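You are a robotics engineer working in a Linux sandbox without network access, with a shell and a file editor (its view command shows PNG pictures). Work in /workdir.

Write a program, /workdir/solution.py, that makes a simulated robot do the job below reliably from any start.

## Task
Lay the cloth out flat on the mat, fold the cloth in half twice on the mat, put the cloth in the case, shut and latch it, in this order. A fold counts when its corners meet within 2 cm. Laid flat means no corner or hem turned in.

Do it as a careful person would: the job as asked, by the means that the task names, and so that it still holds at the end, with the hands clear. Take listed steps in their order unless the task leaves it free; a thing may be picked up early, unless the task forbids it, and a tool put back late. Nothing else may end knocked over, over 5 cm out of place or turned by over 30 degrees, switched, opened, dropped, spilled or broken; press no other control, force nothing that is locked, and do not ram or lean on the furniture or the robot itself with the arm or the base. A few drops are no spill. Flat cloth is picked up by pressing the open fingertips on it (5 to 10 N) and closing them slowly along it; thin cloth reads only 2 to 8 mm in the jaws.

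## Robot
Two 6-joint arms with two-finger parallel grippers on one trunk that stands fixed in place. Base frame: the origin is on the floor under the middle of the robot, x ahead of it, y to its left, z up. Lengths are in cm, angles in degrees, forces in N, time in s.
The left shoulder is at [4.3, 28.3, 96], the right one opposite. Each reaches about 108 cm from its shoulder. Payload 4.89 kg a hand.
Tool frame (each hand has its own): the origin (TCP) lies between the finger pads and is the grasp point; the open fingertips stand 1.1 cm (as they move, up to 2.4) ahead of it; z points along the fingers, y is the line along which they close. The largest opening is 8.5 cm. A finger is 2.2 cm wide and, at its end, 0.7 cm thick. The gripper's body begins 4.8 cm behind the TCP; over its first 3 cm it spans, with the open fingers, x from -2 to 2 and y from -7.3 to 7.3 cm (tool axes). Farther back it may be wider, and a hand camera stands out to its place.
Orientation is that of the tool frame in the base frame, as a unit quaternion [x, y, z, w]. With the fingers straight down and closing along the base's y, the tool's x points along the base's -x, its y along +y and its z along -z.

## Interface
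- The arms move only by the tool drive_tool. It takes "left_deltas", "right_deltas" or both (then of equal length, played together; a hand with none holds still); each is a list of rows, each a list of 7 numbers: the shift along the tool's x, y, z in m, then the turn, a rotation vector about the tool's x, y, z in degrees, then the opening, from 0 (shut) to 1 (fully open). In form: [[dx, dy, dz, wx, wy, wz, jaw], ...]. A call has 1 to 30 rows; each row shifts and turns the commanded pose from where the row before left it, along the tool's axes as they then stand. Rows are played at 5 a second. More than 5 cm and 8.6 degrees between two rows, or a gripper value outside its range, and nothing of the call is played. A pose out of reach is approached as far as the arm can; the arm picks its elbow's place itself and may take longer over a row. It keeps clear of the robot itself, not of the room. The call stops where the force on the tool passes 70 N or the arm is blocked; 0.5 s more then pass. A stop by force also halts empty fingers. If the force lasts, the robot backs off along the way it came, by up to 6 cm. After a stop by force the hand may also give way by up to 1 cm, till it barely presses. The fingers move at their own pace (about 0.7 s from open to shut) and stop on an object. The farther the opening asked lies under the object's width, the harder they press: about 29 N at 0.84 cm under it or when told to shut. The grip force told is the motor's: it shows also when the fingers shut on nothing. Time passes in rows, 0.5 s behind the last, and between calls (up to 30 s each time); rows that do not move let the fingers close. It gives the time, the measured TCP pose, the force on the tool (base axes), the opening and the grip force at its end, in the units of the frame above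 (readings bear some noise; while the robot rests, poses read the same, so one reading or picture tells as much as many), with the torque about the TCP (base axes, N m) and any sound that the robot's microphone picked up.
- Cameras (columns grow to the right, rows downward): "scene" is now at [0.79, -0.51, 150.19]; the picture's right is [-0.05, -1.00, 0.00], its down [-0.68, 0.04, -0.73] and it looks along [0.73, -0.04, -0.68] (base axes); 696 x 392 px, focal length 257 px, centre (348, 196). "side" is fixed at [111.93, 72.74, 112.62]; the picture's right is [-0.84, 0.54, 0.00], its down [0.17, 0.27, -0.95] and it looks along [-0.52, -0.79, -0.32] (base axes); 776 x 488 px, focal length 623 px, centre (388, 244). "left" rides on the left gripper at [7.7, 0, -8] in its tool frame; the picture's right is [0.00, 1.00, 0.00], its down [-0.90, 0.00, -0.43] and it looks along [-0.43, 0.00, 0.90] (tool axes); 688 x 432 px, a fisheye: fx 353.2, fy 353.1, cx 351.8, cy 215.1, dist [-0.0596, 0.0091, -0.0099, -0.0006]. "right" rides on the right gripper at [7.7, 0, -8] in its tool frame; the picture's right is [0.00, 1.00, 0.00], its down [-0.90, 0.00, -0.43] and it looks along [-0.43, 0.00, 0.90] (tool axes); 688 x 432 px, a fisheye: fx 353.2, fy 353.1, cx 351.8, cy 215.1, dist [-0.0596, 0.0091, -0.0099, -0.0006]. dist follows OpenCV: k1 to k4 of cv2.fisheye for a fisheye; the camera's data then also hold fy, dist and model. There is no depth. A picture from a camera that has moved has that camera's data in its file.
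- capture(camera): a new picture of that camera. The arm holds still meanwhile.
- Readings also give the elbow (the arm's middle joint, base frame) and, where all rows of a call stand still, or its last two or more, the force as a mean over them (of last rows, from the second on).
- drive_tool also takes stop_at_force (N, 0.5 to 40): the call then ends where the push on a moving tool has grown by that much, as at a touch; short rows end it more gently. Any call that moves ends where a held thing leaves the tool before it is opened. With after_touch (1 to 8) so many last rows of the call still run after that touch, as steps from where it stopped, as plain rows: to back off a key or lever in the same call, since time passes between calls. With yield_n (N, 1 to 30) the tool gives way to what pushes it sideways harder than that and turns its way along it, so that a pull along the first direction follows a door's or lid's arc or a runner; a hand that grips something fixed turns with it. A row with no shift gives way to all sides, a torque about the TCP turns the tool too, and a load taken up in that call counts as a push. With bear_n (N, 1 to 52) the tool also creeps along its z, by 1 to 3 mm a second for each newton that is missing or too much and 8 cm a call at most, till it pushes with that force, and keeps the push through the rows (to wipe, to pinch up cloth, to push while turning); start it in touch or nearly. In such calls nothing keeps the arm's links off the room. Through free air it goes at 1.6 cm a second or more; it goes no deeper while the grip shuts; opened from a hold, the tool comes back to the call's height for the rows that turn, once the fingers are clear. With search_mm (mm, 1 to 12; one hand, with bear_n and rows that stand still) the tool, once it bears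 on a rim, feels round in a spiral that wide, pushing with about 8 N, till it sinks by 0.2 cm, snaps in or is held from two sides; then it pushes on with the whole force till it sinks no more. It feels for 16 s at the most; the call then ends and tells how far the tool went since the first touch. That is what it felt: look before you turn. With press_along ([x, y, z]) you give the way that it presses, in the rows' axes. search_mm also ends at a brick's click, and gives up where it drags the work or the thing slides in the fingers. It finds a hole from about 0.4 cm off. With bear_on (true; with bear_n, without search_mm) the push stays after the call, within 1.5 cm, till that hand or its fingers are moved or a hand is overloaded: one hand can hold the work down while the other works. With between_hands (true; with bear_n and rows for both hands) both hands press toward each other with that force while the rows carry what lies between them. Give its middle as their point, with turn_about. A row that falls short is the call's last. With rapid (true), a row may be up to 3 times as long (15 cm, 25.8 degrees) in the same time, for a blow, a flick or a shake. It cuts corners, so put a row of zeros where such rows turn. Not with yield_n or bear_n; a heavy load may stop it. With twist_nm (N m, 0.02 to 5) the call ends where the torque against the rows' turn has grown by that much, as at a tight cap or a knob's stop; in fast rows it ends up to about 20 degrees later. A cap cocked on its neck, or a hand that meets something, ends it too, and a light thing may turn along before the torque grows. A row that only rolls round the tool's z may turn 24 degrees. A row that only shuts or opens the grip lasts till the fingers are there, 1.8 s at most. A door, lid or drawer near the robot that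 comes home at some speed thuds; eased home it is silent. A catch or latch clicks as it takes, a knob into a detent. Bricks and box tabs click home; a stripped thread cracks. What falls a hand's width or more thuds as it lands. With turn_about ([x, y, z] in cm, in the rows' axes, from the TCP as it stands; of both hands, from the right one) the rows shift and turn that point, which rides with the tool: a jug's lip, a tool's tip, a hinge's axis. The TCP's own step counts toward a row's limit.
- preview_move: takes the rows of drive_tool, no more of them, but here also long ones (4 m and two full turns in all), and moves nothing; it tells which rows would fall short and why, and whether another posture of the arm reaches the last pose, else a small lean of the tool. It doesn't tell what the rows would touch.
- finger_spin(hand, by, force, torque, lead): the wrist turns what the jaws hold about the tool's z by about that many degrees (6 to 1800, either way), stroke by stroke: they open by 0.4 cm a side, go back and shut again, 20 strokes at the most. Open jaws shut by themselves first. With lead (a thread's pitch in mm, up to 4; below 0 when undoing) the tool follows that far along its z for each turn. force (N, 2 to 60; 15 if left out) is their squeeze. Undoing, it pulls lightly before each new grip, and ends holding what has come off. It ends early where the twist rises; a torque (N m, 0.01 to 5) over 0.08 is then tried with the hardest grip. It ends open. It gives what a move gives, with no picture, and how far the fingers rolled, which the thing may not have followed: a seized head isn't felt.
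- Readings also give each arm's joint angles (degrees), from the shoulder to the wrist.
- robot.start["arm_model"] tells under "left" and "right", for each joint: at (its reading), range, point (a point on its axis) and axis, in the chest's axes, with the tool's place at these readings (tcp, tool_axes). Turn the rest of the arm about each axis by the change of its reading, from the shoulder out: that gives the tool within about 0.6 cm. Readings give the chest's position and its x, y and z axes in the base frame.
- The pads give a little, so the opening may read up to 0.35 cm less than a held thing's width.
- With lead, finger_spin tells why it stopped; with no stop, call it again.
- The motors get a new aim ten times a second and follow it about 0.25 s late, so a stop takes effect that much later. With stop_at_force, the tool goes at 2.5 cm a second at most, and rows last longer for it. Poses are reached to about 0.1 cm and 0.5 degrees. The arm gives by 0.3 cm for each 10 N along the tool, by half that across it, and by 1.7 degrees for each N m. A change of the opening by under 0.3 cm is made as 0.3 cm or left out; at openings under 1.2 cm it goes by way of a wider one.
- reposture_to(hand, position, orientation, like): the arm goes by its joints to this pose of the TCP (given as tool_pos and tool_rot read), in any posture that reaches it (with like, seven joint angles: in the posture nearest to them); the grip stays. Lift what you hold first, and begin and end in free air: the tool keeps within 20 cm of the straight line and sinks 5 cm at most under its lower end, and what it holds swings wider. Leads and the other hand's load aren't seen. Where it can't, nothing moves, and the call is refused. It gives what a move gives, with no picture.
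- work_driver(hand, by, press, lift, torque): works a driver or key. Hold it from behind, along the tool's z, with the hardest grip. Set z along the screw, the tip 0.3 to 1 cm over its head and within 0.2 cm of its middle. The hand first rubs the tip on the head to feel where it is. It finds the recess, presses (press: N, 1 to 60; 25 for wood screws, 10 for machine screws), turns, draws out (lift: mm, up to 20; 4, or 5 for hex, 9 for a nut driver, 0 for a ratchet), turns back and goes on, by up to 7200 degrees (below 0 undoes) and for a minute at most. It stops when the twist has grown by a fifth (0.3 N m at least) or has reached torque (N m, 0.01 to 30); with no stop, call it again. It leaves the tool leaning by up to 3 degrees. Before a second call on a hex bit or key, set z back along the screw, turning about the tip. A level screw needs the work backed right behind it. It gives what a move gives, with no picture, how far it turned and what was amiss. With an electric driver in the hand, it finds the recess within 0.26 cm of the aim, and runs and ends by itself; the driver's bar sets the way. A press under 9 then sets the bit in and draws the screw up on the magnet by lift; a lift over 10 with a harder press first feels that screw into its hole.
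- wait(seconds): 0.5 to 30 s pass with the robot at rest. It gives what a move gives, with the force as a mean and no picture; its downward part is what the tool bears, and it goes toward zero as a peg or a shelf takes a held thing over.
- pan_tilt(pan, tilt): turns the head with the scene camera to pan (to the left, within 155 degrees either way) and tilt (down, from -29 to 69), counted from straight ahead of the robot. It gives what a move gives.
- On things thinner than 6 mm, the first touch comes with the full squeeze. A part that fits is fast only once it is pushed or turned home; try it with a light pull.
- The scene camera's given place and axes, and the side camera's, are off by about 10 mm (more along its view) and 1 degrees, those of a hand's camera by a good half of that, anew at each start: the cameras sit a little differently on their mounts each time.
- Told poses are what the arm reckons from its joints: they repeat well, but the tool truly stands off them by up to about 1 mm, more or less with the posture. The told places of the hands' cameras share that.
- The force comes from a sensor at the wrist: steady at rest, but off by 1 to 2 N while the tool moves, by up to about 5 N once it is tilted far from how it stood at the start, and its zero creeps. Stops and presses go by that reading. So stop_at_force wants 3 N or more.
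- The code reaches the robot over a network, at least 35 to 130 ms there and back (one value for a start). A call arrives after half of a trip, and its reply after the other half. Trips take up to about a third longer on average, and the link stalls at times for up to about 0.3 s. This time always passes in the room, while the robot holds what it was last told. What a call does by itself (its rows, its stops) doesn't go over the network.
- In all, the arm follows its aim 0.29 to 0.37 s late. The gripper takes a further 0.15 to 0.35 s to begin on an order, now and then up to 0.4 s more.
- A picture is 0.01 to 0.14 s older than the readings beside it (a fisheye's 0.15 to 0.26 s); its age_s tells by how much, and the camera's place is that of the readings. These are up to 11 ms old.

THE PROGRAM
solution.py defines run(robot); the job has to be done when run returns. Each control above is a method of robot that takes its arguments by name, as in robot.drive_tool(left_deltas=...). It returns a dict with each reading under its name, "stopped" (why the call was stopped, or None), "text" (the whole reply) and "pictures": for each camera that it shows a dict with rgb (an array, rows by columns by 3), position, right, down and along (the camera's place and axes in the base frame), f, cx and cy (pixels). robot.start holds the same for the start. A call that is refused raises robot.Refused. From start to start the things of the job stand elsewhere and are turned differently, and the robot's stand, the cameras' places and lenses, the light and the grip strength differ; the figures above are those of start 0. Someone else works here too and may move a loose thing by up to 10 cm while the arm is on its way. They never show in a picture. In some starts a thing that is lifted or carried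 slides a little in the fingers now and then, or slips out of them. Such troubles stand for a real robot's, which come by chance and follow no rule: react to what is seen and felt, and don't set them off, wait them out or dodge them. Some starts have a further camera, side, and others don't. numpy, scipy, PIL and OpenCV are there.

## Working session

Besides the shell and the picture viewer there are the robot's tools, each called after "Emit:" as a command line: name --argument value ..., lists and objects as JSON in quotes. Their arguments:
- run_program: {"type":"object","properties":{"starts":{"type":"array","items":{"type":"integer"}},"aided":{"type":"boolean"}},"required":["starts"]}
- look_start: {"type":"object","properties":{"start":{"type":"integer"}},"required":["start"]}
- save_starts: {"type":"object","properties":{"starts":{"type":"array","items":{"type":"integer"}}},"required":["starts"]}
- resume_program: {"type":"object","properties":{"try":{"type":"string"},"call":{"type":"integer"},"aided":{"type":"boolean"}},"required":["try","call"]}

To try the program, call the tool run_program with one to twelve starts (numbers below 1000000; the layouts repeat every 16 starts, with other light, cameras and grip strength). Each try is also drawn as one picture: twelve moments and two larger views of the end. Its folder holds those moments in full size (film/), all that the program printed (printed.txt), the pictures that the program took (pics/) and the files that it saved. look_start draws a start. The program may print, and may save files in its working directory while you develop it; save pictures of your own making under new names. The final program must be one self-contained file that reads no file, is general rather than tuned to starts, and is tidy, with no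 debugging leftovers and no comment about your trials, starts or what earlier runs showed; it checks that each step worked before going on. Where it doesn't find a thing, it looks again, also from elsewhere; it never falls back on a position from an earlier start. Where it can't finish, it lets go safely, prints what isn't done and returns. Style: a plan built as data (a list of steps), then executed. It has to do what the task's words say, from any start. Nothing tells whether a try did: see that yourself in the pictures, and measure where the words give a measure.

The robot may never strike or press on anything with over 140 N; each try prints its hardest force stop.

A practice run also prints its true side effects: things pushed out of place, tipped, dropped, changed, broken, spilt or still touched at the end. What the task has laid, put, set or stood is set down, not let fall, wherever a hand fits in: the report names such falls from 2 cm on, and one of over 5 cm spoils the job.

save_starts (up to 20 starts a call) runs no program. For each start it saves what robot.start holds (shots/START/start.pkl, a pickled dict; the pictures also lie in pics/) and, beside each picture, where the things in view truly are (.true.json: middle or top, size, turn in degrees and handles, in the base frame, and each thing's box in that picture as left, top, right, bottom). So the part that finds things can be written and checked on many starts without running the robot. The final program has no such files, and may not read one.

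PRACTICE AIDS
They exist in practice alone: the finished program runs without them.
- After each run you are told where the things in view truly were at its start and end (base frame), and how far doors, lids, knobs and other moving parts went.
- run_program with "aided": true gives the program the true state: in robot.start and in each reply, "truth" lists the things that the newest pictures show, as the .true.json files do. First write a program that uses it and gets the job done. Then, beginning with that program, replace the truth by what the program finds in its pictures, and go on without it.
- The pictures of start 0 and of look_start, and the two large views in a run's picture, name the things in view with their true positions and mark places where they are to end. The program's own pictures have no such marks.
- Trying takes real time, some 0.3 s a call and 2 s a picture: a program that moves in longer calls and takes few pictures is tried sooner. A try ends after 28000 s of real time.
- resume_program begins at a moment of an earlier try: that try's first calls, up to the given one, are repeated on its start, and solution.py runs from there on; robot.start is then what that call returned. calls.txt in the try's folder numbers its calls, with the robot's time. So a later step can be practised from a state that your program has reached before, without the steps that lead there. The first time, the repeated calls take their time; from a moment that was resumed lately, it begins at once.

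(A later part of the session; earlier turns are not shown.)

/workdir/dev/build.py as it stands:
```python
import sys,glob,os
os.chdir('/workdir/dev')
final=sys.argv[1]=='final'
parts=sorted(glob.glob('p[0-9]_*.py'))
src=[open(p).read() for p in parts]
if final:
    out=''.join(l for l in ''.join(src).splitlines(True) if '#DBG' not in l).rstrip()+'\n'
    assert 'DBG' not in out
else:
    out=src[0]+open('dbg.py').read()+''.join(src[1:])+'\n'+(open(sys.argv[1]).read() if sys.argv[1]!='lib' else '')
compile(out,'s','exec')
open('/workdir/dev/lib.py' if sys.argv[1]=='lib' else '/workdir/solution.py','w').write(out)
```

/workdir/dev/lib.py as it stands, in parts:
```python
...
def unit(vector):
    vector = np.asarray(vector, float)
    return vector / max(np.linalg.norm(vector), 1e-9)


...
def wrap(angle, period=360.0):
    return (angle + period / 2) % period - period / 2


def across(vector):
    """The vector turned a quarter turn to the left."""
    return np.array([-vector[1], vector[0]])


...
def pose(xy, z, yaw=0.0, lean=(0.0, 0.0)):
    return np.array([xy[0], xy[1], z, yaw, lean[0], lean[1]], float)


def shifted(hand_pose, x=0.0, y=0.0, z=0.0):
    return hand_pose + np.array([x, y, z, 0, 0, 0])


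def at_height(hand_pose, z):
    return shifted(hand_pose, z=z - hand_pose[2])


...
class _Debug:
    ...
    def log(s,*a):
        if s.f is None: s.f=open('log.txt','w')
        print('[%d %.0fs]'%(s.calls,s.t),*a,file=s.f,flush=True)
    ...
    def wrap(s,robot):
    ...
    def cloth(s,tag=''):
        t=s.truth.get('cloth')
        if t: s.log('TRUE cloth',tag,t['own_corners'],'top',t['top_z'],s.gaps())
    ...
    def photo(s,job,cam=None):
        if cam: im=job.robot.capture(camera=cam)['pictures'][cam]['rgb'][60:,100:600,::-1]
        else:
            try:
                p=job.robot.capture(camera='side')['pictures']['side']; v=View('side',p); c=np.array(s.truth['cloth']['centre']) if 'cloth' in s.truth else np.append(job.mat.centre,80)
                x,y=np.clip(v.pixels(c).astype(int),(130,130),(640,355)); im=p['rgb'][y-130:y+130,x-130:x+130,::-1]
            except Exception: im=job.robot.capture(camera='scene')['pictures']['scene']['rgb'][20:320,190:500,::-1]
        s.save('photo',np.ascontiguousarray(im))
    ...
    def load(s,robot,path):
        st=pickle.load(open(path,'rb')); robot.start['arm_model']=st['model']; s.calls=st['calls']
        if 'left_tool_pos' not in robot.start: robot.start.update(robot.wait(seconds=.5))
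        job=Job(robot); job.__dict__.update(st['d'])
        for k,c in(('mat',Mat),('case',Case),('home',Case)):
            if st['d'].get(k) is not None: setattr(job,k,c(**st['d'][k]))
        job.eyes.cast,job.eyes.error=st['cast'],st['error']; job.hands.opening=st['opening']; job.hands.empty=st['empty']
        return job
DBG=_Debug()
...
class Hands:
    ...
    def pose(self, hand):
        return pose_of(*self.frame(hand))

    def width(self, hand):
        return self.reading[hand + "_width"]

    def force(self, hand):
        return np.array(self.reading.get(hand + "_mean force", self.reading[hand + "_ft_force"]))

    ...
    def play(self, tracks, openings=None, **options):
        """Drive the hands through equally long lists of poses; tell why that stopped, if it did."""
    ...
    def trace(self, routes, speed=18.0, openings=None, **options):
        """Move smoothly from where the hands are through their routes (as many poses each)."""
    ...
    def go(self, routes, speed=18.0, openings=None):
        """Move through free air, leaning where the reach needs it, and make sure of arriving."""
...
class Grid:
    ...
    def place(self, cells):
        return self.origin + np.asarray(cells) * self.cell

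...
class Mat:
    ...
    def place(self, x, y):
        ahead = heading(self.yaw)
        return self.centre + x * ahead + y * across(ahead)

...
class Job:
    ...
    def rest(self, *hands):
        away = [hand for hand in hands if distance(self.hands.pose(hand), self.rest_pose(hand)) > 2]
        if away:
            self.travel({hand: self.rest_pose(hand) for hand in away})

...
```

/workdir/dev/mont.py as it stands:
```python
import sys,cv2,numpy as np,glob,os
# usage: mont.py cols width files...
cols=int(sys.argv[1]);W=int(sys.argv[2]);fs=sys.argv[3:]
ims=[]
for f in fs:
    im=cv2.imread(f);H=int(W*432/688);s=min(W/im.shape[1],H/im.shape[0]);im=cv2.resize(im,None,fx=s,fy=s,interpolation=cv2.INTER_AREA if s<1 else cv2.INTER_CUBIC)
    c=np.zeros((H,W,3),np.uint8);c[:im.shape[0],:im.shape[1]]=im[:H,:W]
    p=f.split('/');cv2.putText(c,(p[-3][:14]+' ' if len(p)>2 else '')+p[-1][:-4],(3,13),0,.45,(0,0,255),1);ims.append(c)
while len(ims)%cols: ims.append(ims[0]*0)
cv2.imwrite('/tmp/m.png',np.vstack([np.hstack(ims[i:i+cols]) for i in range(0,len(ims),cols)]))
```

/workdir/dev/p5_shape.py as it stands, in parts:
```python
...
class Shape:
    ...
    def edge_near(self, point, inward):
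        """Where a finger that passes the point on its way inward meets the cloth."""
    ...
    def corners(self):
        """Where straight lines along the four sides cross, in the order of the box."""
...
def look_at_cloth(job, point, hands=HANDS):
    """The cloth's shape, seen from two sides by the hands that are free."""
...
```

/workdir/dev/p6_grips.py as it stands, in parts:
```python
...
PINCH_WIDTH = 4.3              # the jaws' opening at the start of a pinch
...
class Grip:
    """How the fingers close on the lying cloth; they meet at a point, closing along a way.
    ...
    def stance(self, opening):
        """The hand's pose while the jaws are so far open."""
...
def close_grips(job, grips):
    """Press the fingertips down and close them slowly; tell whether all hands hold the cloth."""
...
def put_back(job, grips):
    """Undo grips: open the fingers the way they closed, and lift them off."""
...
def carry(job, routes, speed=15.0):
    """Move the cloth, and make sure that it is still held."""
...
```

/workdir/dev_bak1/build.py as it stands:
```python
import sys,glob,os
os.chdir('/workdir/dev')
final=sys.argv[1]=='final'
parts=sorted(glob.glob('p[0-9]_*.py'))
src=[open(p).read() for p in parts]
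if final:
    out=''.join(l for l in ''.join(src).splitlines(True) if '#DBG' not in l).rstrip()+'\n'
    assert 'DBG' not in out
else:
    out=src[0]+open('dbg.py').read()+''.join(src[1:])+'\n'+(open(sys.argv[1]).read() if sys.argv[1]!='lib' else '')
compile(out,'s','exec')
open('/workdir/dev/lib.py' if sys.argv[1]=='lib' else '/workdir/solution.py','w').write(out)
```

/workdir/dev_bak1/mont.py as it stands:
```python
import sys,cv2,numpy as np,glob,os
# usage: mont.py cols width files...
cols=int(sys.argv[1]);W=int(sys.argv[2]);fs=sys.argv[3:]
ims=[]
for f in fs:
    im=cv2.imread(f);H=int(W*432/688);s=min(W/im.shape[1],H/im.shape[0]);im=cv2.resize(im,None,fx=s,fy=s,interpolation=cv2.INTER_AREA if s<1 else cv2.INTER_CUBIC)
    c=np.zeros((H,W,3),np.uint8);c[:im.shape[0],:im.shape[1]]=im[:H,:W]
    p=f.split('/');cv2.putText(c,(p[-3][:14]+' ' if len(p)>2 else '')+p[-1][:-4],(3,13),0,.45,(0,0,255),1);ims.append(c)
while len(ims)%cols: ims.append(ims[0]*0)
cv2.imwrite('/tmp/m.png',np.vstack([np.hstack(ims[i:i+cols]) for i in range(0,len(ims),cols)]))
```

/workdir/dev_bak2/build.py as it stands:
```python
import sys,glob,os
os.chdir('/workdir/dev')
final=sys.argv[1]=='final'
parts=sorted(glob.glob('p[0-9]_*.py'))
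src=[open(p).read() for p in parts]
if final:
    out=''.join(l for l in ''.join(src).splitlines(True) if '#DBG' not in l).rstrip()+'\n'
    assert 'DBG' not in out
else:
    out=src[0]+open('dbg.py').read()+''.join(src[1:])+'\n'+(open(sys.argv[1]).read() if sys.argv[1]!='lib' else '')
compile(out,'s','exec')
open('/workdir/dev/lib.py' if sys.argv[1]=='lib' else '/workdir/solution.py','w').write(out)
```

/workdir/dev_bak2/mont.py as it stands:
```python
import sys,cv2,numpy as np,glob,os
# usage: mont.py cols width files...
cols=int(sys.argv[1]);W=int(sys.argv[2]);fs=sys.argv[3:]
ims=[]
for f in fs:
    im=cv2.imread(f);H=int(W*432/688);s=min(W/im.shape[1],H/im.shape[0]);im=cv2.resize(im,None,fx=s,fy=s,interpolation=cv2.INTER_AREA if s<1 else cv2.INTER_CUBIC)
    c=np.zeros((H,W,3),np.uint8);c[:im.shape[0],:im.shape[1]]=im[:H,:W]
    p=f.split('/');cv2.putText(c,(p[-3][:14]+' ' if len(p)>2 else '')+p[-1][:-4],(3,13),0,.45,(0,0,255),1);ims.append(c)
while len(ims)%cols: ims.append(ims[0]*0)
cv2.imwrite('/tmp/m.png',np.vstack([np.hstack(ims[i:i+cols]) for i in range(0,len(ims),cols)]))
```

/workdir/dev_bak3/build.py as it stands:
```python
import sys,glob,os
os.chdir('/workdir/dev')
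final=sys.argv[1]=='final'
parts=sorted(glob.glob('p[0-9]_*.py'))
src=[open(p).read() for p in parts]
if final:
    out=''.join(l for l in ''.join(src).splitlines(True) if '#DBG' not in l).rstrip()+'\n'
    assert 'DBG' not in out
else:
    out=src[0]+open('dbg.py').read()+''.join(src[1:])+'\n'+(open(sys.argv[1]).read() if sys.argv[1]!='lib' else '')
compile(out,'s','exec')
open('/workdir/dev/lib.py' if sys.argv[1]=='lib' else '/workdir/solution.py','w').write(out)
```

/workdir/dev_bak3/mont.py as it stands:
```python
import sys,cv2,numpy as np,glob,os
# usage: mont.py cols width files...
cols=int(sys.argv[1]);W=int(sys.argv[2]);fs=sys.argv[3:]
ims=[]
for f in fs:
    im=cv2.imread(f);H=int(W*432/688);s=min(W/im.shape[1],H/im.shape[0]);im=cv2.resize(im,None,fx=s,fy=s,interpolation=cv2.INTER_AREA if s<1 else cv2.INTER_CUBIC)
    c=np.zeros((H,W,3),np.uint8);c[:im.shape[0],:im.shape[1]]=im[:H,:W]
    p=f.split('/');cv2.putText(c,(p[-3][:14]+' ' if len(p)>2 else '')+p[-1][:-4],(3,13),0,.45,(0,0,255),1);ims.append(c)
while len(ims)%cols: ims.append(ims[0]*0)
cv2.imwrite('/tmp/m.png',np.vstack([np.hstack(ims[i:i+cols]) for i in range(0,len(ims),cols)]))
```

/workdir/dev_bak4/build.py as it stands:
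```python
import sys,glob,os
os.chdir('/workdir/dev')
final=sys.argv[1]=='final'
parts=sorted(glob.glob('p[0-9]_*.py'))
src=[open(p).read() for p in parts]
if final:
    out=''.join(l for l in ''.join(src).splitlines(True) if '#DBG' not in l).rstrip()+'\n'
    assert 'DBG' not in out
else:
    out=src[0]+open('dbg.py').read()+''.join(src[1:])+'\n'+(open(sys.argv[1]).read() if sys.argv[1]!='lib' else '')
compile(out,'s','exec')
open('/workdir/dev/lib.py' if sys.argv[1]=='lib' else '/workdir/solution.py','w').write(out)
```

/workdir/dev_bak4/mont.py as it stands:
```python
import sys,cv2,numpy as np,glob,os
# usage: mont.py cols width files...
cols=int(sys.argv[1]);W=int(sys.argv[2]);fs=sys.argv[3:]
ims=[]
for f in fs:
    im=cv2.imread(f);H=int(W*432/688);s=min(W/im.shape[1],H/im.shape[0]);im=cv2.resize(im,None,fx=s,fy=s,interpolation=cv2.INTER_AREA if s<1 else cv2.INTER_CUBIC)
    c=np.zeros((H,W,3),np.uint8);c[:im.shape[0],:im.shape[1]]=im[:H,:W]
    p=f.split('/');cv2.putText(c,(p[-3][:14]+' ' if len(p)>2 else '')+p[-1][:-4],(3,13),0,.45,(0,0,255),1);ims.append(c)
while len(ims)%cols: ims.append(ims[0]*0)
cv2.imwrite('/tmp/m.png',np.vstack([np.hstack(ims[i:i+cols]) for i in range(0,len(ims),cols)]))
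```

```bash
cd /workdir/dev; cat x_common.py | head -60; for f in e49.py e50.py e51.py e52.py; do echo "== $f"; head -50 $f | cut -c1-200; done; nproc; free -g | head -2
```

```text
def snap(job,hand,name):
    job.hands.wait(.5)
    p=job.robot.capture(camera=hand)['pictures'][hand]
    im=np.ascontiguousarray(p['rgb'][130:432,150:554,::-1]); cv2.putText(im,name,(3,295),0,.55,(255,255,255),2)
    DBG.save('snap',im)
def K(): return np.array(DBG.truth['cloth']['own_corners'])
def land(job,hand,point,yaw=0,width=0,lean=(0,0)):
    h=job.hands; t=h.arm[hand].within_reach(pose(point,job.mat.z,yaw,lean))
    h.go({hand:[at_height(h.pose(hand),max(h.pose(hand)[2],job.mat.z+4)),shifted(t,z=4),shifted(t,z=.8)]},openings={hand:width})
    h.touch(hand,shifted(t,z=-1.5),3.); return h.pose(hand)
def slide(job,goals,force=3,speed=5):
    h=job.hands
    r={k:[h.arm[k].within_reach(pose(g,h.pose(k)[2],h.pose(k)[3],h.pose(k)[4:]))] for k,g in goals.items()}
    s=h.trace(r,speed,**({'bear_n':force} if force else {}))
    if s: print('slide',s[:80])
def up(job,*hs,z=4): job.hands.go({k:shifted(job.hands.pose(k),z=z) for k in hs})
def tell(job,name):
    job.robot.capture(camera='scene'); print(name,K().round(1).tolist(),DBG.gaps(),'t%.0f'%DBG.t)
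def hover(job,goals,z=4,width=0):
    h=job.hands
    r={}
    for k,(p,yaw) in goals.items():
        t=pose(p,job.mat.z+z,yaw); r[k]=[at_height(h.pose(k),max(h.pose(k)[2],job.mat.z+z)),t]
    h.go(r,openings=dict.fromkeys(goals,width))
def down(job,k,press=0):
    h=job.hands; h.go({k:at_height(h.pose(k),job.mat.z+.8)}); h.touch(k,at_height(h.pose(k),job.mat.z-1.5),3.)
    if press: h.trace({k:[shifted(h.pose(k),z=-press)]},2)
def jiggle(d,shift,n): return [d+np.append(np.asarray(shift)*(i+1)/n,[0]*4)+np.array([.01*(i%2),0,0,0,0,0]) for i in range(n)]
def close_on(job,hand,point,yaw,width,force,shift=(0,0),rate=.45):
    h=job.hands; t=h.arm[hand].within_reach(pose(point,job.mat.z,yaw),heading(yaw))
    h.go({hand:[at_height(h.pose(hand),max(h.pose(hand)[2],job.mat.z+4)),shifted(t,z=4),shifted(t,z=.9)]},openings={hand:width})
    h.touch(hand,shifted(t,z=-1.5),3.5); d=h.pose(hand)
    h.play({hand:[d]*2},bear_n=force); d=h.pose(hand)
    n=int(np.ceil(width/rate)); tr=jiggle(d,shift,n)
    h.play({hand:tr+tr[-1:]},{hand:[*np.linspace(width,0,n+1)[1:],0]},bear_n=force)
    w=h.width(hand); h.trace({hand:[shifted(h.pose(hand),z=1.5)]},6)
    return w,h.width(hand)
def open_on(job,hand,width,force,shift=(0,0),rate=.4):
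    h=job.hands; down(job,hand); d=h.pose(hand)
    h.play({hand:[d]*2},bear_n=force); d=h.pose(hand)
    n=int(np.ceil(width/rate)); tr=jiggle(d,shift,n)
    h.play({hand:tr+tr[-1:]},{hand:[*np.linspace(0,width,n+1)[1:],width]},bear_n=force)
def corner(i):
    k=K()[:,:2]; return k[i],unit(k[(i+2)%4]-k[i])
def near_yaw(a,b): return b+wrap(a-b,180)
def stretch(job,most=8,force=3):
    h=job.hands; a,b=h.pose('left'),h.pose('right'); u=unit((a-b)[:2])
    s=h.trace({'left':[shifted(a,*(most*u))],'right':[shifted(b,*(-most*u))]},2.5,stop_at_force=force)
    print('stretch %.1f -> %.1f'%(distance(a[:2],b[:2]),distance(h.pose('left')[:2],h.pose('right')[:2])),h.width('left'),h.width('right'),(s or'')[:60],h.force('left'),h.force('right'))
def open_both(job,width,force,rate=.4):
    h=job.hands
    for k in HANDS: down(job,k)
    h.play({k:[h.pose(k)]*2 for k in HANDS},bear_n=force)
    n=int(np.ceil(width/rate)); tr={k:jiggle(h.pose(k),(0,0),n) for k in HANDS}
    h.play({k:t+t[-1:] for k,t in tr.items()},dict.fromkeys(HANDS,[*np.linspace(0,width,n+1)[1:],width]),bear_n=force)
def scene(job,name):
    DBG.save('scene',np.ascontiguousarray(job.robot.capture(camera='scene')['pictures']['scene']['rgb'][40:300,190:500,::-1]))
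def xpinch(job,hand,i,yaw0,sizes=((2.8,3.2),(3.5,4.4),(4.2,5.6),(4.8,6.6))):
    for inset,width in sizes:
        job.robot.capture(camera='scene'); c,u=corner(i)
== e49.py
def run(robot):
    job=DBG.load(DBG.wrap(robot), '/workdir/runs/083_start53/state_6_222.pkl')
    hands=job.hands
    shape=look_at_cloth(job, job.mat.place(-6,0))
    c=shape.corners(); inward=across(unit(c[1]-c[2])); along=unit(c[1]-c[2])
    edge=shape.edge_near(c[2]+3.0*along,inward)
    grip=Grip(job,'left',edge+SCOOP_DEPTH*inward,inward,SCOOP_DEPTH+.7,4,-60)
    watch=pose(edge+2*inward-9.5*along,job.mat.z+2.5,-90,(0,38))
    watch=pose(edge+2*inward-7*along,job.mat.z+1.5,90,(0,45))
    job.travel({'left':shifted(grip.stance(grip.width),z=4),'right':watch},{'left':grip.width,'right':8.5})
    def shot(tag):
        hands.wait(.5)
        im=job.robot.capture(camera='right')['pictures']['right']['rgb'][60:330,200:500,::-1]
        DBG.save('s',cv2.resize(im,None,fx=2,fy=2)); DBG.cloth(tag); DBG.log(hands.pose('left'),hands.width('left'),hands.force('left'),hands.reading['left_ft_torque'])
    shot('before')
    first=grip.stance(grip.width)
    hands.go({'left':shifted(first,z=.7)})
    press={"bear_n": 20, "bear_on": True}
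    hands.play({'left':[hands.pose('left')]*8},**press)
    shot('landed')
    sunk=hands.pose('left')[2]-first[2]
    for shares in ((.9,.8,.75),(.65,.55,.5),(.4,.3,.25),(.15,.05,0,0,0)):
        shares=np.array(shares)
        hands.play({'left':[shifted(grip.stance(s*grip.width),z=sunk) for s in shares]},{'left':shares*grip.width},**press)
        shot(shares[-1])
    hands.trace({'left':[shifted(hands.pose('left'),z=3)]},6); shot('up')
    job.rest('right')
    hands.trace({'left':[shifted(hands.pose('left'),-3,0,z=11)]},6); DBG.photo(job); DBG.cloth('hang'); DBG.log(hands.pose('left'))
== e50.py
def run(robot):
    job=DBG.load(DBG.wrap(robot), '/workdir/runs/083_start53/state_6_222.pkl')
    hands=job.hands
    shape=look_at_cloth(job, job.mat.place(-6,0))
    c=shape.corners(); inward=unit(c[1]-c[3]); tip=shape.quad()[3]
    job.rest('left')
    case=job.case
    global SCOOP_DEPTH; SCOOP_DEPTH=4.5
    grip=take_edges(job,{'right':(tip,inward)},4)['right']
    DBG.cloth("scooped"); DBG.photo(job, "right")
    tail=heading(case.yaw-135); yaw=grip.yaw+wrap(bearing(tail)-bearing(inward))
    held=4.0; drop=job.side*.707-held
    def inside(back, height, lean=0.0):
        return pose(case.centre + back * tail, case.z + 0.4 + height, yaw, lean * tail)
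    carry(job, {"right": [pose(grip.point + ahead * inward, job.mat.z + height, grip.yaw) for ahead, height in ((1, 4), (3, 9))]}, 8)
    DBG.cloth("half"); DBG.photo(job)
    carry(job, {"right": [pose(grip.point + ahead * inward, job.mat.z + height, grip.yaw) for ahead, height in ((6, drop - 1), (7, drop + 3))]}, 8)
    DBG.cloth("hanging"); DBG.photo(job); DBG.log(hands.pose('right'))
    entry=inside(5,drop+8)
    carry(job, {"right": [at_height(hands.pose("right"), job.safe_z - 4), at_height(entry, job.safe_z - 4)]}, 15)
    DBG.cloth("above"); DBG.photo(job)
    end=held-job.side*.354
    carry(job, {"right": [inside(6,drop+1), inside(3,drop-2,10), inside(0,drop-6,20)]}, 7)
    DBG.cloth("half down"); DBG.photo(job)
    carry(job, {"right": [inside(end+2,5,22), inside(end,1.5,22)]}, 7)
    DBG.photo(job); DBG.cloth("set down")
    hands.go({"right":inside(end-1,1.7,22)},3,{"right":2.5})
    hands.go({"right": [inside(end - 2, 5, 20), inside(end - 2, 11, 10)]}, 7)
    DBG.photo(job)
    job.travel({"right": job.view_pose(case.centre, 30, -90)}, {"right": FULL_OPENING})
    shape = Shape(job, job.eyes.look("right"), Grid(case.centre, 30, 0.15), case.z + 1.0)
    DBG.cloth("stowed"); DBG.top("stowed", shape.grid, case.z + 1, shape.views, [], [case.box_corners()[[0, 2, 6, 4]]])
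== e51.py
def run(robot):
    job=DBG.load(DBG.wrap(robot), '/workdir/runs/083_start53/state_6_222.pkl')
    hands=job.hands; z=job.mat.z
    shape=look_at_cloth(job, job.mat.place(-6,0))
    c=shape.corners(); inward=across(unit(c[1]-c[2]))
    job.rest('left')
    def tell(tag):
        DBG.photo(job); DBG.cloth(tag); DBG.log(hands.pose('right'),hands.force('right'))
    def drag(p,path,n,yaw=-90,opening=0):
        st=pose(p,z,yaw)
        job.hands.go({'right':[at_height(hands.pose('right'),z+8),shifted(st,z=4),shifted(st,z=.7)]},openings={'right':opening})
        hands.play({'right':[hands.pose('right')]*9},bear_n=n,bear_on=True)
        tell('pressed')
        zz=hands.pose('right')[2]
        for leg in path:
            hands.trace({'right':[pose(p+np.array(q[:2]),zz,yaw+q[2]) for q in leg]},5,bear_n=n,bear_on=True)
            tell('dragged')
        hands.go({'right':shifted(hands.pose('right'),z=5)})
        tell('off')
    edge=shape.edge_near(c[1:3].mean(0),inward)
    R=7
    arc=[(R*np.sin(a),-R*(1-np.cos(a)),-np.degrees(max(a-11/R*(1-np.exp(-a*R/11)),0))) for a in np.linspace(0,np.pi,9)[1:]]
    th=arc[-1][2]
    line=[(-s,-2*R,-180+(180+th)*np.exp(-s/11)) for s in (3,6,10,14,18)]
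    drag(edge+0.7*inward,[arc[:4],arc[4:],line],6,yaw=60)
    shape=look_at_cloth(job, job.mat.place(-10,-10),['right'])
    drag(shape.middle,[[(1.5,0,0)]],25,yaw=0)
== e52.py
def run(robot):
    job=DBG.load(DBG.wrap(robot), '/workdir/runs/083_start53/state_6_222.pkl')
    hands=job.hands; z=job.mat.z
    global SCOOP_DEPTH
    job.rest('left')
    for depth,share in ((4.5,.42),(3.8,.42),(5.5,.42)):
        SCOOP_DEPTH=depth
        shape=look_at_cloth(job, job.mat.place(-6,0),['right'])
        c=shape.corners(); along=unit(c[2]-c[3]); inward=across(along)
        edge=shape.edge_near(c[3]+share*(c[2]-c[3]),inward)
        grip=take_edges(job,{'right':(edge,inward)},4)['right']
        DBG.cloth("scooped"); DBG.photo(job, "right")
        drop=job.side/2-depth
        P=lambda ahead,h,lean=0: pose(grip.point+ahead*inward,z+h,grip.yaw,lean*inward)
        carry(job,{'right':[P(1,4),P(4,drop-1),P(5,drop+3)]},8)
        DBG.cloth("hanging"); DBG.photo(job); DBG.log(hands.width('right'))
        carry(job,{'right':[P(12,drop+1.5),P(9,drop-1,10),P(3,4,20),P(0,1.2,20)]},8)
        DBG.cloth("down"); DBG.photo(job)
        hands.go({'right':P(-1.2,1.4,20)},3,{'right':2.5})
        hands.go({'right':[P(-4.5,1.8,20),P(-5,8,10)]},6)
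        DBG.cloth("released"); DBG.photo(job)
2
               total        used        free      shared  buff/cache   available
Mem:               3           0           3           0           0           3
```

```bash
cd /workdir; ls runs/089*/ | head -50; grep -v "  view\|saved\|drive\|landed" runs/089_start53/log.txt | cut -c1-230 | head -20; grep -l "tow\|drag" dev/e*.py dev/old/* 2>/dev/null | head -30
```

```text
calls.txt
d001_look.jpg
d002_photo.jpg
d003_photo.jpg
d004_photo.jpg
d005_photo.jpg
d006_photo.jpg
d007_photo.jpg
d008_stowed.jpg
d009_latch.jpg
d010_latch.jpg
film
film.png
log.txt
pics
printed.txt
solution.py
state_10_329.pkl
state_6_222.pkl
state_7_271.pkl
state_8_293.pkl
state_9_311.pkl
[222 0s] STEP put the cloth in the case
[230 432s] TRUE cloth look [[73.0, -7.2, 74.3], [74.6, -8.0, 74.3], [73.3, -7.5, 74.5], [73.7, -7.1, 74.4]] top 76.1 d01,12,23,30,02,13=[1.8 1.4 0.6 0.7 0.5 1.3] open 0.26
[230 432s] area 200
[230 432s] folded? 2 [ 0.04  0.45  0.93 -0.25] gaps [0.25 0.29 0.27 0.47] out 0.22
[237 444s] case Case(centre=array([ 81.43, -45.21]), yaw=np.float64(89.95860139166045), z=np.float64(74.05008499821506), lid=112.0) 0.89 TRUE {'name': 'case', 'top': [81.2, -44.9, 74.4], 'size': [18.0, 18.0], 'yaw': -180.0} 112.0
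[240 450s] TRUE cloth before scoop [[73.0, -7.2, 74.3], [74.6, -8.0, 74.3], [73.3, -7.5, 74.5], [73.7, -7.1, 74.4]] top 76.1 d01,12,23,30,02,13=[1.8 1.4 0.6 0.7 0.5 1.3] open 0.26
[244 460s] GRIP [('right', 4, 5.0, array([79.2, -3.7]), 1.16, True)]
[244 460s] TRUE cloth scooped [[73.6, -5.1, 76.1], [75.3, -5.3, 74.8], [73.9, -5.8, 76.0], [73.8, -4.2, 76.4]] top 77.5 d01,12,23,30,02,13=[2.1 1.9 1.7 1.  0.8 2.5] open 0.23
[251 465s] TRUE cloth before scoop [[72.9, -5.5, 74.4], [74.5, -5.8, 74.3], [73.6, -6.7, 74.3], [73.1, -4.9, 74.5]] top 77.2 d01,12,23,30,02,13=[1.6 1.3 1.9 0.6 1.4 1.7] open 0.26
[255 476s] GRIP [('right', 4, 5.5, array([79.2, -1.7]), 0.44, True)]
[255 476s] TRUE cloth scooped [[72.8, -1.6, 77.6], [76.3, -4.6, 74.7], [73.6, -2.5, 76.4], [73.4, -1.5, 77.6]] top 78.4 d01,12,23,30,02,13=[5.4 3.8 1.6 0.6 1.7 5.1] open 0.22
[257 478s] TRUE cloth hanging [[72.9, 4.1, 88.9], [76.8, 0.2, 86.4], [73.6, 2.8, 87.7], [73.5, 4.1, 88.9]] top 90.2 d01,12,23,30,02,13=[6.1 4.3 1.8 0.6 1.9 5.7] open 0.11
[261 484s] in place? 1.0 161
[263 489s] TRUE cloth over the wall [[86.2, -37.6, 85.5], [84.5, -40.9, 81.1], [85.5, -38.6, 83.9], [86.2, -38.1, 85.4]] top 86.4 d01,12,23,30,02,13=[5.8 3.8 1.7 0.5 2.  5.4] open 0.17
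[265 491s] TRUE cloth set down [[80.1, -37.7, 78.2], [78.4, -40.9, 74.5], [79.4, -38.8, 76.6], [80.2, -38.2, 78.1]] top 79.0 d01,12,23,30,02,13=[5.2 3.1 1.8 0.5 2.1 4.8] open 0.22
[271 498s] TRUE cloth stowed [[77.3, -37.8, 75.5], [77.4, -39.8, 74.5], [76.0, -39.2, 74.5], [77.5, -38.2, 75.7]] top 77.0 d01,12,23,30,02,13=[2.2 1.5 2.2 0.5 2.2 2. ] open 0.26
[271 498s] in case 183.48749999999998 [13.49 13.67 13.36 13.06] -0.44967716626499055
[271 498s] STEP put the case back
[277 506s] case Case(centre=array([ 81.42, -45.35]), yaw=np.float64(89.8042918434562), z=np.float64(74.05008499821506), lid=np.float64(111.02898845994942)) 0.89 TRUE {'name': 'case', 'top': [81.2, -44.9, 74.4], 'size': [18.0, 18.0
[277 506s] carry options [np.float64(1.0), np.float64(0.9), np.float64(1.5), np.float64(7.8)]
dev/e44.py
dev/e50.py
dev/e51.py
dev/old/e4.py
dev/old/e9.py
dev/old/p2_motion.py
dev/old/p5_cloth.py
```

```bash
cd /workdir; cat dev/e44.py | cut -c1-220; for r in 084 085 086 087; do echo == $r; grep "TRUE\|GRIP" runs/${r}_start53/log.txt | cut -c1-200 | head -12; done
```

```text
OVERHANG=2.9
def find_brink(job,views):
    mat=job.mat; out=[]
    for view in views:
        xs=-mat.size[0]/2-1-np.arange(0,20,0.1); ys=np.linspace(-15,15,31)
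        pts=np.array([[np.append(mat.place(x,y),mat.z-0.2) for x in xs] for y in ys])
        kinds=cv2.remap(view.kinds,view.pixels(pts).astype(np.float32),None,cv2.INTER_NEAREST)
        for row in kinds:
            i=np.argmax(row!=TABLE)
            if i>0 and row[i]==OTHER_THING: out.append(xs[i])
    DBG.log('brink',np.percentile(out,[10,30,50,70,90]),len(out))
    return np.median(out)
def take_hem(job,left,right,brink,lean=65):
    hands,mat=job.hands,job.mat
    along=unit(left-right); inward=-across(along); ahead=heading(mat.yaw); side=across(ahead)
    half=distance(left,right)/2; middle=(left+right)/2
    def pressing(mid,along,z):
        return {h:pose(mid+SIDE[h]*(half-2.2)*along-(OVERHANG+1.0)*across(along),z,bearing(along)-90-90*SIDE[h]) for h in HANDS}
    job.travel(pressing(middle,along,mat.z+3),dict.fromkeys(HANDS,0))
    hands.go(pressing(middle,along,mat.z+0.6))
    hands.play({h:[hands.pose(h)]*5 for h in HANDS},bear_n=7,bear_on=True)
    goal=mat.place(brink-OVERHANG,mat.local(middle)[1])
    to=pressing(goal,side,0)
    hands.trace({h:[at_height(to[h],hands.pose(h)[2]-0.2)] for h in HANDS},5,bear_n=7,bear_on=True)
    DBG.cloth('dragged'); DBG.log('goal',goal+half*side,goal-half*side); DBG.photo(job); DBG.photo(job,'left')
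    hands.go({h:shifted(hands.pose(h),z=9) for h in HANDS},openings=dict.fromkeys(HANDS,7.))
    views=job.eyes.look(*HANDS)
    sh=Shape(job,views,Grid(goal,(14,44),0.1),mat.z-0.6); ends=sh.quad()[[0,3]]
    DBG.cloth('over'); DBG.log('ends',ends.ravel()); DBG.top('hem',sh.grid,mat.z-.6,views,ends)
    ys=mat.local(ends)[:,1]
    def at(back,height,opening):
        return {h:edge_pose(np.append(mat.place(brink-back,y-SIDE[h]*1.8),mat.z+height),ahead,-SIDE[h]*side,lean,0,opening) for h,y in zip(HANDS,ys)}
    def route(*st): return {h:[at(*s)[h] for s in st] for h in HANDS}
    hands.go(route((7,2,6),(5,-3.6,6),(0.7,-3.6,6)),12,dict.fromkeys(HANDS,6.))
    DBG.photo(job,'left'); DBG.photo(job)
    hands.go(route((0.5,-0.2,3.5)),4,dict.fromkeys(HANDS,3.5))
    DBG.photo(job,'left')
    shares=np.maximum(np.linspace(1,-0.4,6),0)
    hands.play(route(*[(0.5,0.1,3.5*s) for s in shares[:-1]]),dict.fromkeys(HANDS,3.5*shares[1:]))
    DBG.photo(job,'left'); DBG.photo(job,'right'); DBG.cloth('shut'); DBG.log('FACE',[(hands.width(h),hands.pose(h)) for h in HANDS])
    carry(job,{h:[pose(hands.pose(h)[:2]+3*ahead,mat.z+6,hands.pose(h)[3],40*ahead)] for h in HANDS})
def run(robot):
    job=DBG.load(DBG.wrap(robot),'/workdir/runs/036_start9/state_3_472.pkl'); mat=job.mat
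    shape=look_at_cloth(job,mat.place(-5,0)); brink=find_brink(job,shape.views)
    for k in range(2):
        c=shape.quad(); take_hem(job,c[0],c[3],brink)
        span,hem=hand_span(job),near_line(job)
        hang_abreast(job,(hem+job.side+3,0,job.side+1,20),span)
        DBG.photo(job); DBG.cloth('hanging')
        carry(job,abreast(job,[(hem+job.side-6,0,job.side-6,25),(hem+9.5,0,4.5,42),(hem+2.3,0,1.3,48)],span),9)
        slip_off(job,-heading(mat.yaw),*HANDS); DBG.photo(job)
        shape=look_at_cloth(job,mat.place(-5,0)); lies_flat(job,shape)
== 084
[226 423s] TRUE cloth look [[73.0, -7.2, 74.3], [74.6, -8.0, 74.3], [73.3, -7.5, 74.5], [73.7, -7.1, 74.4]] top 76.1 d01,12,23,30,02,13=[1.8 1.4 0.6 0.7 0.5 1.3] open 0.26
[229 430s] TRUE cloth before [[73.0, -7.2, 74.3], [74.6, -8.0, 74.3], [73.3, -7.5, 74.5], [73.7, -7.1, 74.4]] top 76.1 d01,12,23,30,02,13=[1.8 1.4 0.6 0.7 0.5 1.3] open 0.26
[233 435s] TRUE cloth landed [[73.0, -7.2, 74.3], [74.6, -8.0, 74.3], [73.5, -7.7, 74.5], [73.7, -7.1, 74.5]] top 76.0 d01,12,23,30,02,13=[1.8 1.2 0.6 0.7 0.7 1.3] open 0.26
[236 437s] TRUE cloth 0.75 [[73.1, -7.2, 74.3], [74.6, -8.0, 74.3], [73.9, -7.9, 74.5], [74.1, -7.3, 74.5]] top 76.0 d01,12,23,30,02,13=[1.7 0.7 0.6 1.  1.1 0.9] open 0.26
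[239 440s] TRUE cloth 0.5 [[73.1, -7.2, 74.3], [74.6, -8.0, 74.3], [73.9, -7.9, 74.5], [74.1, -7.3, 74.5]] top 76.3 d01,12,23,30,02,13=[1.7 0.7 0.6 1.  1.1 0.9] open 0.26
[242 443s] TRUE cloth 0.25 [[72.9, -7.1, 74.3], [74.6, -8.0, 74.3], [73.6, -7.8, 74.5], [73.8, -7.2, 74.4]] top 76.4 d01,12,23,30,02,13=[1.9 1.  0.6 0.9 1.  1.1] open 0.25
[245 446s] TRUE cloth 0.0 [[72.3, -6.8, 74.3], [74.2, -7.8, 74.3], [73.0, -7.4, 74.5], [73.2, -6.9, 74.4]] top 76.5 d01,12,23,30,02,13=[2.1 1.3 0.5 0.9 0.9 1.3] open 0.24
[248 449s] TRUE cloth up [[71.5, -6.3, 74.3], [73.3, -7.4, 74.3], [72.8, -7.3, 74.5], [72.9, -6.8, 74.5]] top 78.3 d01,12,23,30,02,13=[2.1 0.5 0.5 1.5 1.7 0.7] open 0.23
[251 459s] TRUE cloth hang [[79.8, -6.9, 74.4], [81.4, -7.1, 76.2], [79.5, -8.3, 77.6], [80.3, -7.9, 77.3]] top 89.4 d01,12,23,30,02,13=[2.4 2.6 0.9 3.1 3.5 1.7] open 0.10
== 085
[226 423s] TRUE cloth look [[73.0, -7.2, 74.3], [74.6, -8.0, 74.3], [73.3, -7.5, 74.5], [73.7, -7.1, 74.4]] top 76.1 d01,12,23,30,02,13=[1.8 1.4 0.6 0.7 0.5 1.3] open 0.26
[234 442s] GRIP [('right', 4, 5.2, array([76.6, -4.4]), 0.92, True)]
[234 442s] TRUE cloth scooped [[76.1, -4.4, 75.0], [77.0, -5.5, 74.8], [75.7, -4.4, 76.2], [76.2, -4.6, 75.2]] top 76.7 d01,12,23,30,02,13=[1.4 2.2 1.1 0.3 1.3 1.3] open 0.24
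[236 444s] TRUE cloth half [[78.3, -2.3, 83.2], [76.2, -6.4, 75.3], [78.0, -2.1, 84.4], [78.4, -2.5, 83.4]] top 84.8 d01,12,23,30,02,13=[ 9.1 10.2  1.1  0.3  1.3  9.3] open 0.24
[238 447s] TRUE cloth hanging [[76.8, -6.7, 74.4], [75.9, -6.8, 75.1], [81.0, 1.0, 93.9], [76.2, -3.8, 75.2]] top 94.0 d01,12,23,30,02,13=[ 1.1 21.  19.9  3.1 21.4  3. ] open 0.19
[240 452s] TRUE cloth above [[94.3, -28.0, 74.1], [76.7, -41.9, 78.5], [85.3, -48.2, 100.5], [78.2, -40.2, 80.1]] top 100.6 d01,12,23,30,02,13=[22.9 24.4 23.  21.1 34.4  2.8] open 0.30
[242 456s] TRUE cloth half down [[91.7, -27.2, 74.1], [77.1, -41.7, 75.4], [81.7, -44.2, 85.1], [79.2, -41.0, 75.5]] top 85.3 d01,12,23,30,02,13=[20.6 11.  10.4 18.7 22.6  2.2] open 0.33
[245 458s] TRUE cloth set down [[91.7, -27.2, 74.1], [76.4, -41.6, 74.9], [77.7, -40.2, 77.1], [78.3, -41.1, 74.5]] top 81.6 d01,12,23,30,02,13=[21.   2.9  2.8 19.3 19.3  2. ] open 0.31
[251 466s] TRUE cloth stowed [[90.6, -26.4, 74.1], [75.3, -40.6, 74.8], [73.3, -40.0, 74.5], [77.2, -40.2, 74.6]] top 81.5 d01,12,23,30,02,13=[20.9  2.1  3.9 19.2 22.   2. ] open 0.31
== 086
[226 423s] TRUE cloth look [[73.0, -7.2, 74.3], [74.6, -8.0, 74.3], [73.3, -7.5, 74.5], [73.7, -7.1, 74.4]] top 76.1 d01,12,23,30,02,13=[1.8 1.4 0.6 0.7 0.5 1.3] open 0.26
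[230 435s] TRUE cloth pressed [[73.0, -7.2, 74.3], [74.6, -8.0, 74.3], [73.9, -8.0, 74.4], [73.7, -7.1, 74.5]] top 75.9 d01,12,23,30,02,13=[1.8 0.7 0.9 0.7 1.2 1.3] open 0.28
[232 437s] TRUE cloth dragged [[73.9, -7.3, 74.4], [75.0, -7.8, 74.4], [76.9, -9.7, 74.3], [74.6, -7.2, 74.5]] top 76.6 d01,12,23,30,02,13=[1.2 2.7 3.4 0.7 3.8 0.7] open 0.29
[234 440s] TRUE cloth dragged [[76.2, -6.1, 74.4], [76.9, -7.1, 74.4], [78.7, -12.6, 74.3], [76.8, -6.3, 74.5]] top 77.1 d01,12,23,30,02,13=[1.2 5.8 6.6 0.6 7.  0.8] open 0.31
[236 446s] TRUE cloth dragged [[77.1, -0.6, 74.4], [75.6, -1.6, 74.4], [65.6, -4.0, 74.1], [76.7, -1.1, 74.5]] top 77.9 d01,12,23,30,02,13=[ 1.8 10.3 11.5  0.6 12.   1.2] open 0.32
[238 447s] TRUE cloth off [[77.1, -0.6, 74.4], [75.6, -1.6, 74.4], [65.8, -3.8, 74.1], [76.8, -1.1, 74.5]] top 76.9 d01,12,23,30,02,13=[ 1.8 10.  11.3  0.6 11.7  1.3] open 0.33
[244 456s] TRUE cloth look [[77.1, -0.6, 74.4], [75.6, -1.6, 74.4], [65.8, -3.8, 74.1], [76.8, -1.1, 74.5]] top 76.9 d01,12,23,30,02,13=[ 1.8 10.  11.3  0.6 11.7  1.3] open 0.33
[247 463s] TRUE cloth pressed [[77.1, -0.6, 74.4], [75.6, -1.6, 74.4], [65.8, -3.8, 74.1], [76.8, -1.1, 74.6]] top 76.9 d01,12,23,30,02,13=[ 1.8 10.  11.3  0.6 11.7  1.3] open 0.33
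[249 464s] TRUE cloth dragged [[77.1, -0.6, 74.4], [75.6, -1.6, 74.3], [67.3, -3.2, 74.1], [77.1, -1.2, 74.5]] top 76.8 d01,12,23,30,02,13=[ 1.8  8.5 10.   0.6 10.1  1.6] open 0.32
[252 466s] TRUE cloth off [[77.1, -0.6, 74.4], [75.6, -1.6, 74.4], [67.3, -3.1, 74.1], [77.1, -1.1, 74.5]] top 76.8 d01,12,23,30,02,13=[ 1.8  8.4 10.   0.5 10.1  1.6] open 0.32
== 087
[229 430s] TRUE cloth look [[73.0, -7.2, 74.3], [74.6, -8.0, 74.3], [73.3, -7.5, 74.5], [73.7, -7.1, 74.4]] top 76.1 d01,12,23,30,02,13=[1.8 1.4 0.6 0.7 0.5 1.3] open 0.26
[236 444s] GRIP [('right', 4, 5.2, array([79.1, -3.4]), 0.36, True)]
[236 444s] TRUE cloth scooped [[74.0, -5.0, 76.5], [76.1, -5.0, 75.9], [74.6, -5.5, 76.3], [74.3, -4.3, 76.3]] top 78.4 d01,12,23,30,02,13=[2.2 1.6 1.2 0.8 0.8 2. ] open 0.21
[238 447s] TRUE cloth hanging [[74.0, 0.1, 87.7], [76.4, 1.1, 87.3], [74.4, -0.2, 87.7], [73.8, 1.2, 87.8]] top 90.0 d01,12,23,30,02,13=[2.6 2.4 1.5 1.1 0.5 2.6] open 0.10
[240 451s] TRUE cloth down [[73.8, -5.3, 76.4], [75.6, -5.2, 75.5], [74.5, -5.8, 76.2], [74.0, -4.5, 76.7]] top 78.1 d01,12,23,30,02,13=[2.  1.4 1.5 0.9 0.9 2.1] open 0.22
[243 456s] TRUE cloth released [[73.3, -6.5, 74.4], [74.9, -6.6, 74.3], [74.1, -7.4, 74.3], [73.6, -6.0, 74.8]] top 77.5 d01,12,23,30,02,13=[1.6 1.1 1.6 0.7 1.2 1.5] open 0.25
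[250 462s] TRUE cloth look [[73.3, -6.5, 74.4], [74.9, -6.6, 74.3], [74.1, -7.4, 74.3], [73.6, -6.0, 74.8]] top 77.5 d01,12,23,30,02,13=[1.6 1.1 1.6 0.7 1.2 1.5] open 0.25
[257 476s] GRIP [('right', 4, 4.5, array([78.7, -3.1]), 0.44, True)]
[257 476s] TRUE cloth scooped [[73.9, -4.1, 77.4], [75.4, -4.3, 75.1], [74.9, -4.0, 75.7], [74.2, -2.6, 77.5]] top 77.8 d01,12,23,30,02,13=[2.8 0.8 2.4 1.5 2.  3.2] open 0.20
[259 479s] TRUE cloth hanging [[74.4, 1.4, 90.0], [76.2, 0.6, 87.7], [75.4, 1.5, 88.1], [74.8, 2.7, 89.7]] top 90.4 d01,12,23,30,02,13=[3.  1.3 2.1 1.4 2.1 3.2] open 0.11
[261 483s] TRUE cloth down [[73.7, -4.6, 77.6], [75.5, -4.7, 75.4], [74.8, -3.9, 75.9], [74.2, -3.1, 77.9]] top 78.0 d01,12,23,30,02,13=[2.8 1.2 2.2 1.6 2.1 3.2] open 0.23
[264 487s] TRUE cloth released [[73.1, -5.6, 74.3], [74.8, -5.7, 74.3], [74.5, -6.7, 74.3], [73.7, -5.3, 74.6]] top 77.0 d01,12,23,30,02,13=[1.7 1.  1.6 0.7 1.8 1.2] open 0.26
```

```bash
cd /workdir/dev; cat > e55.py <<'E'
def run(robot):
    job=DBG.load(DBG.wrap(robot), '/workdir/runs/083_start53/state_6_222.pkl')
    hands=job.hands; z=job.mat.z
    shape=look_at_cloth(job, job.mat.place(-6,0))
    c=shape.corners(); along=unit(c[1]-c[2]); inward=across(along)
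    job.rest('right')
    def tell(tag):
        DBG.photo(job); DBG.cloth(tag); DBG.log(hands.pose('left'),hands.force('left'))
    def drag(p,path,n,yaw,opening=0):
        st=pose(p,z,yaw)
        job.hands.go({'left':[at_height(hands.pose('left'),z+8),shifted(st,z=4),shifted(st,z=.7)]},openings={'left':opening})
        hands.play({'left':[hands.pose('left')]*9},bear_n=n,bear_on=True)
        tell('pressed')
        zz=hands.pose('left')[2]
        for leg in path:
            hands.trace({'left':[pose(p+np.array(q[:2]),zz,yaw+q[2]) for q in leg]},5,bear_n=n,bear_on=True)
            tell('dragged')
        hands.go({'left':shifted(hands.pose('left'),z=5)})
        tell('off')
    edge=shape.edge_near(c[1]-2.5*along,inward)
    drag(edge+0.3*inward,[[(*(4*along),0)],[(*(9*along),0)]],4,0)
    shape=look_at_cloth(job, job.mat.place(-6,8),['left'])
    c=shape.corners(); along=unit(c[1]-c[2]); inward=across(along)
    edge=shape.edge_near(c[1]-6.5*along,inward)
    grip=Grip(job,'left',edge+0.6*inward,along,PINCH_WIDTH,facing=0)
    job.hands.go({'left':shifted(grip.stance(grip.width),z=8)})
    close_grips(job,{'left':grip}); tell('pinched'); DBG.photo(job,'left')
    carry(job,{'left':[pose(grip.point+a*inward,z+h,grip.yaw) for a,h in((1,4),(5,11),(7,17))]},8)
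    tell('hanging'); DBG.log(hands.width('left'))
    carry(job,{'left':[pose(grip.point+a*inward,z+h,grip.yaw) for a,h in((13,14),(9,10),(3,4),(0,1.2))]},8)
    tell('down')
    put_back(job,{'left':grip}); tell('released')
    shape=look_at_cloth(job, job.mat.place(-6,8),['left'])
E
python3 build.py e55.py
```

```text
(no output)
```

Emit:
resume_program --try "083_start53" --call 222 --aided true

```text
start 53: the program ran to its end; ended at 490 s after 41 calls; force stops 0; side effects: none; picture: runs/091_start53/film.png
truly, at the start (base frame, cm): cloth middle [83.2, 34.0, 75.6], its own corners [[90.8, 39.0, 74.1], [88.7, 31.2, 74.1], [74.1, 25.0, 74.1], [86.0, 38.8, 79.0]], 30% lying open; mat top [86.0, 0.0, 74.2], turned -90.0 degrees; case top [76.9, -27.3, 74.5], turned 7.0 degrees; case lid middle [75.2, -14.4, 88.9], turned to 112.0 degrees (shut 0.0, open 112.0); case middle [77.0, -27.8, 77.0], turned 7.0 degrees; case latch middle [78.4, -38.6, 78.4], turned to 75.0 degrees (shut 0.0, open 75.0)
truly, at the end (base frame, cm): cloth middle [82.8, 5.4, 76.1], its own corners [[83.3, -1.9, 74.3], [84.6, 0.7, 74.4], [79.2, 2.3, 75.1], [80.2, -0.8, 74.3]], 19% lying open; mat top [86.0, 0.0, 74.2], turned -90.0 degrees; case top [81.2, -44.9, 74.4], turned -180.0 degrees; case lid middle [81.2, -58.1, 88.7], turned to 112.0 degrees (shut 0.0, open 112.0)
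truly, parts that move: case lid turns from 0 (shut) to 112 (open) degrees: 112 at the start, 112 to 112 on the way, 112 at the end; case latch turns from 0 (shut) to 75 (open) degrees: 75 at the start, 75 to 75 on the way, 75 at the end
```

```bash
cd /workdir; grep -v "  view\|saved\|drive\|landed" runs/091_start53/log.txt | cut -c1-210; python3 dev/mont.py 5 380 runs/091_start53/d*.jpg
```

```text
[226 423s] TRUE cloth look [[73.0, -7.2, 74.3], [74.6, -8.0, 74.3], [73.3, -7.5, 74.5], [73.7, -7.1, 74.4]] top 76.1 d01,12,23,30,02,13=[1.8 1.4 0.6 0.7 0.5 1.3] open 0.26
[226 423s] area 200
[230 435s] TRUE cloth pressed [[73.0, -7.2, 74.3], [74.6, -8.0, 74.3], [73.7, -7.7, 74.5], [73.7, -7.1, 74.5]] top 76.0 d01,12,23,30,02,13=[1.8 1.  0.6 0.7 0.9 1.3] open 0.27
[230 435s] [87.08  3.82 74.44 -0.   -0.11  0.  ] [ 0.75 -0.01  2.68]
[232 437s] TRUE cloth dragged [[75.3, -7.3, 74.4], [76.7, -7.7, 74.4], [76.4, -5.8, 74.6], [76.1, -5.6, 74.5]] top 80.1 d01,12,23,30,02,13=[1.5 1.9 0.4 1.9 1.9 2.2] open 0.26
[232 437s] [86.85  7.71 74.32  0.11 -0.23 -0.  ] [-0.2 -1.7  1.8]
[234 439s] TRUE cloth dragged [[79.8, -5.6, 74.4], [81.3, -5.6, 74.4], [80.1, -3.2, 74.6], [79.9, -3.2, 74.5]] top 79.7 d01,12,23,30,02,13=[1.5 2.7 0.2 2.4 2.4 2.8] open 0.25
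[234 439s] [86.76 12.59 74.22  0.11  0.23  0.11] [ 0.3 -3.3  3.7]
[236 440s] TRUE cloth off [[79.8, -5.6, 74.4], [81.3, -5.6, 74.4], [79.6, -3.4, 74.5], [79.5, -3.3, 74.5]] top 76.3 d01,12,23,30,02,13=[1.5 2.8 0.1 2.3 2.2 2.9] open 0.29
[236 440s] [86.74 12.76 79.06  0.11  0.23  0.23] [ 0.1  0.1 -0.5]
[242 447s] TRUE cloth look [[79.8, -5.6, 74.4], [81.3, -5.6, 74.4], [79.6, -3.4, 74.5], [79.5, -3.3, 74.5]] top 76.3 d01,12,23,30,02,13=[1.5 2.8 0.1 2.3 2.2 2.9] open 0.29
[242 447s] area 212
[247 465s] GRIP [('left', 0, 4.3, array([87.7,  8.2]), 0.16, True)]
[248 465s] TRUE cloth pinched [[81.0, -5.3, 74.4], [82.4, -5.0, 74.4], [80.6, -2.4, 74.6], [79.9, -3.3, 74.6]] top 77.9 d01,12,23,30,02,13=[1.4 3.2 1.1 2.3 2.9 3. ] open 0.25
[248 465s] [87.67  8.24 75.48 28.85 -0.08 -0.14] [-0.7  1.2  3.2]
[251 468s] TRUE cloth hanging [[83.2, -2.4, 74.3], [87.9, 3.9, 77.0], [79.6, 0.7, 81.8], [81.7, -2.0, 74.3]] top 92.4 d01,12,23,30,02,13=[ 8.3 10.1  8.2  1.6  8.9  9. ] open 0.15
[251 468s] [81.65  4.81 91.05 28.85 -0.16 -0.28] [ 0.  -0.2 -1. ]
[251 468s] 0.16
[253 473s] TRUE cloth down [[83.3, -1.9, 74.3], [83.9, 1.4, 74.5], [78.7, 2.2, 75.3], [80.4, -0.9, 74.3]] top 79.1 d01,12,23,30,02,13=[3.4 5.3 3.7 3.1 6.2 4.2] open 0.18
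[253 473s] [87.63  8.16 75.5  28.96  0.22  0.06] [-1.8 -0.7  3.3]
[257 482s] TRUE cloth released [[83.3, -1.9, 74.3], [84.6, 0.7, 74.4], [79.2, 2.3, 75.1], [80.2, -0.8, 74.3]] top 79.1 d01,12,23,30,02,13=[2.9 5.7 3.4 3.3 5.9 4.6] open 0.19
[257 482s] [87.73  8.23 78.55 28.71  0.2  -0.3 ] [ 0.3  0.4 -0.8]
[263 489s] TRUE cloth look [[83.3, -1.9, 74.3], [84.6, 0.7, 74.4], [79.2, 2.3, 75.1], [80.2, -0.8, 74.3]] top 79.1 d01,12,23,30,02,13=[2.9 5.7 3.4 3.3 5.9 4.6] open 0.19
[263 489s] area 138
```

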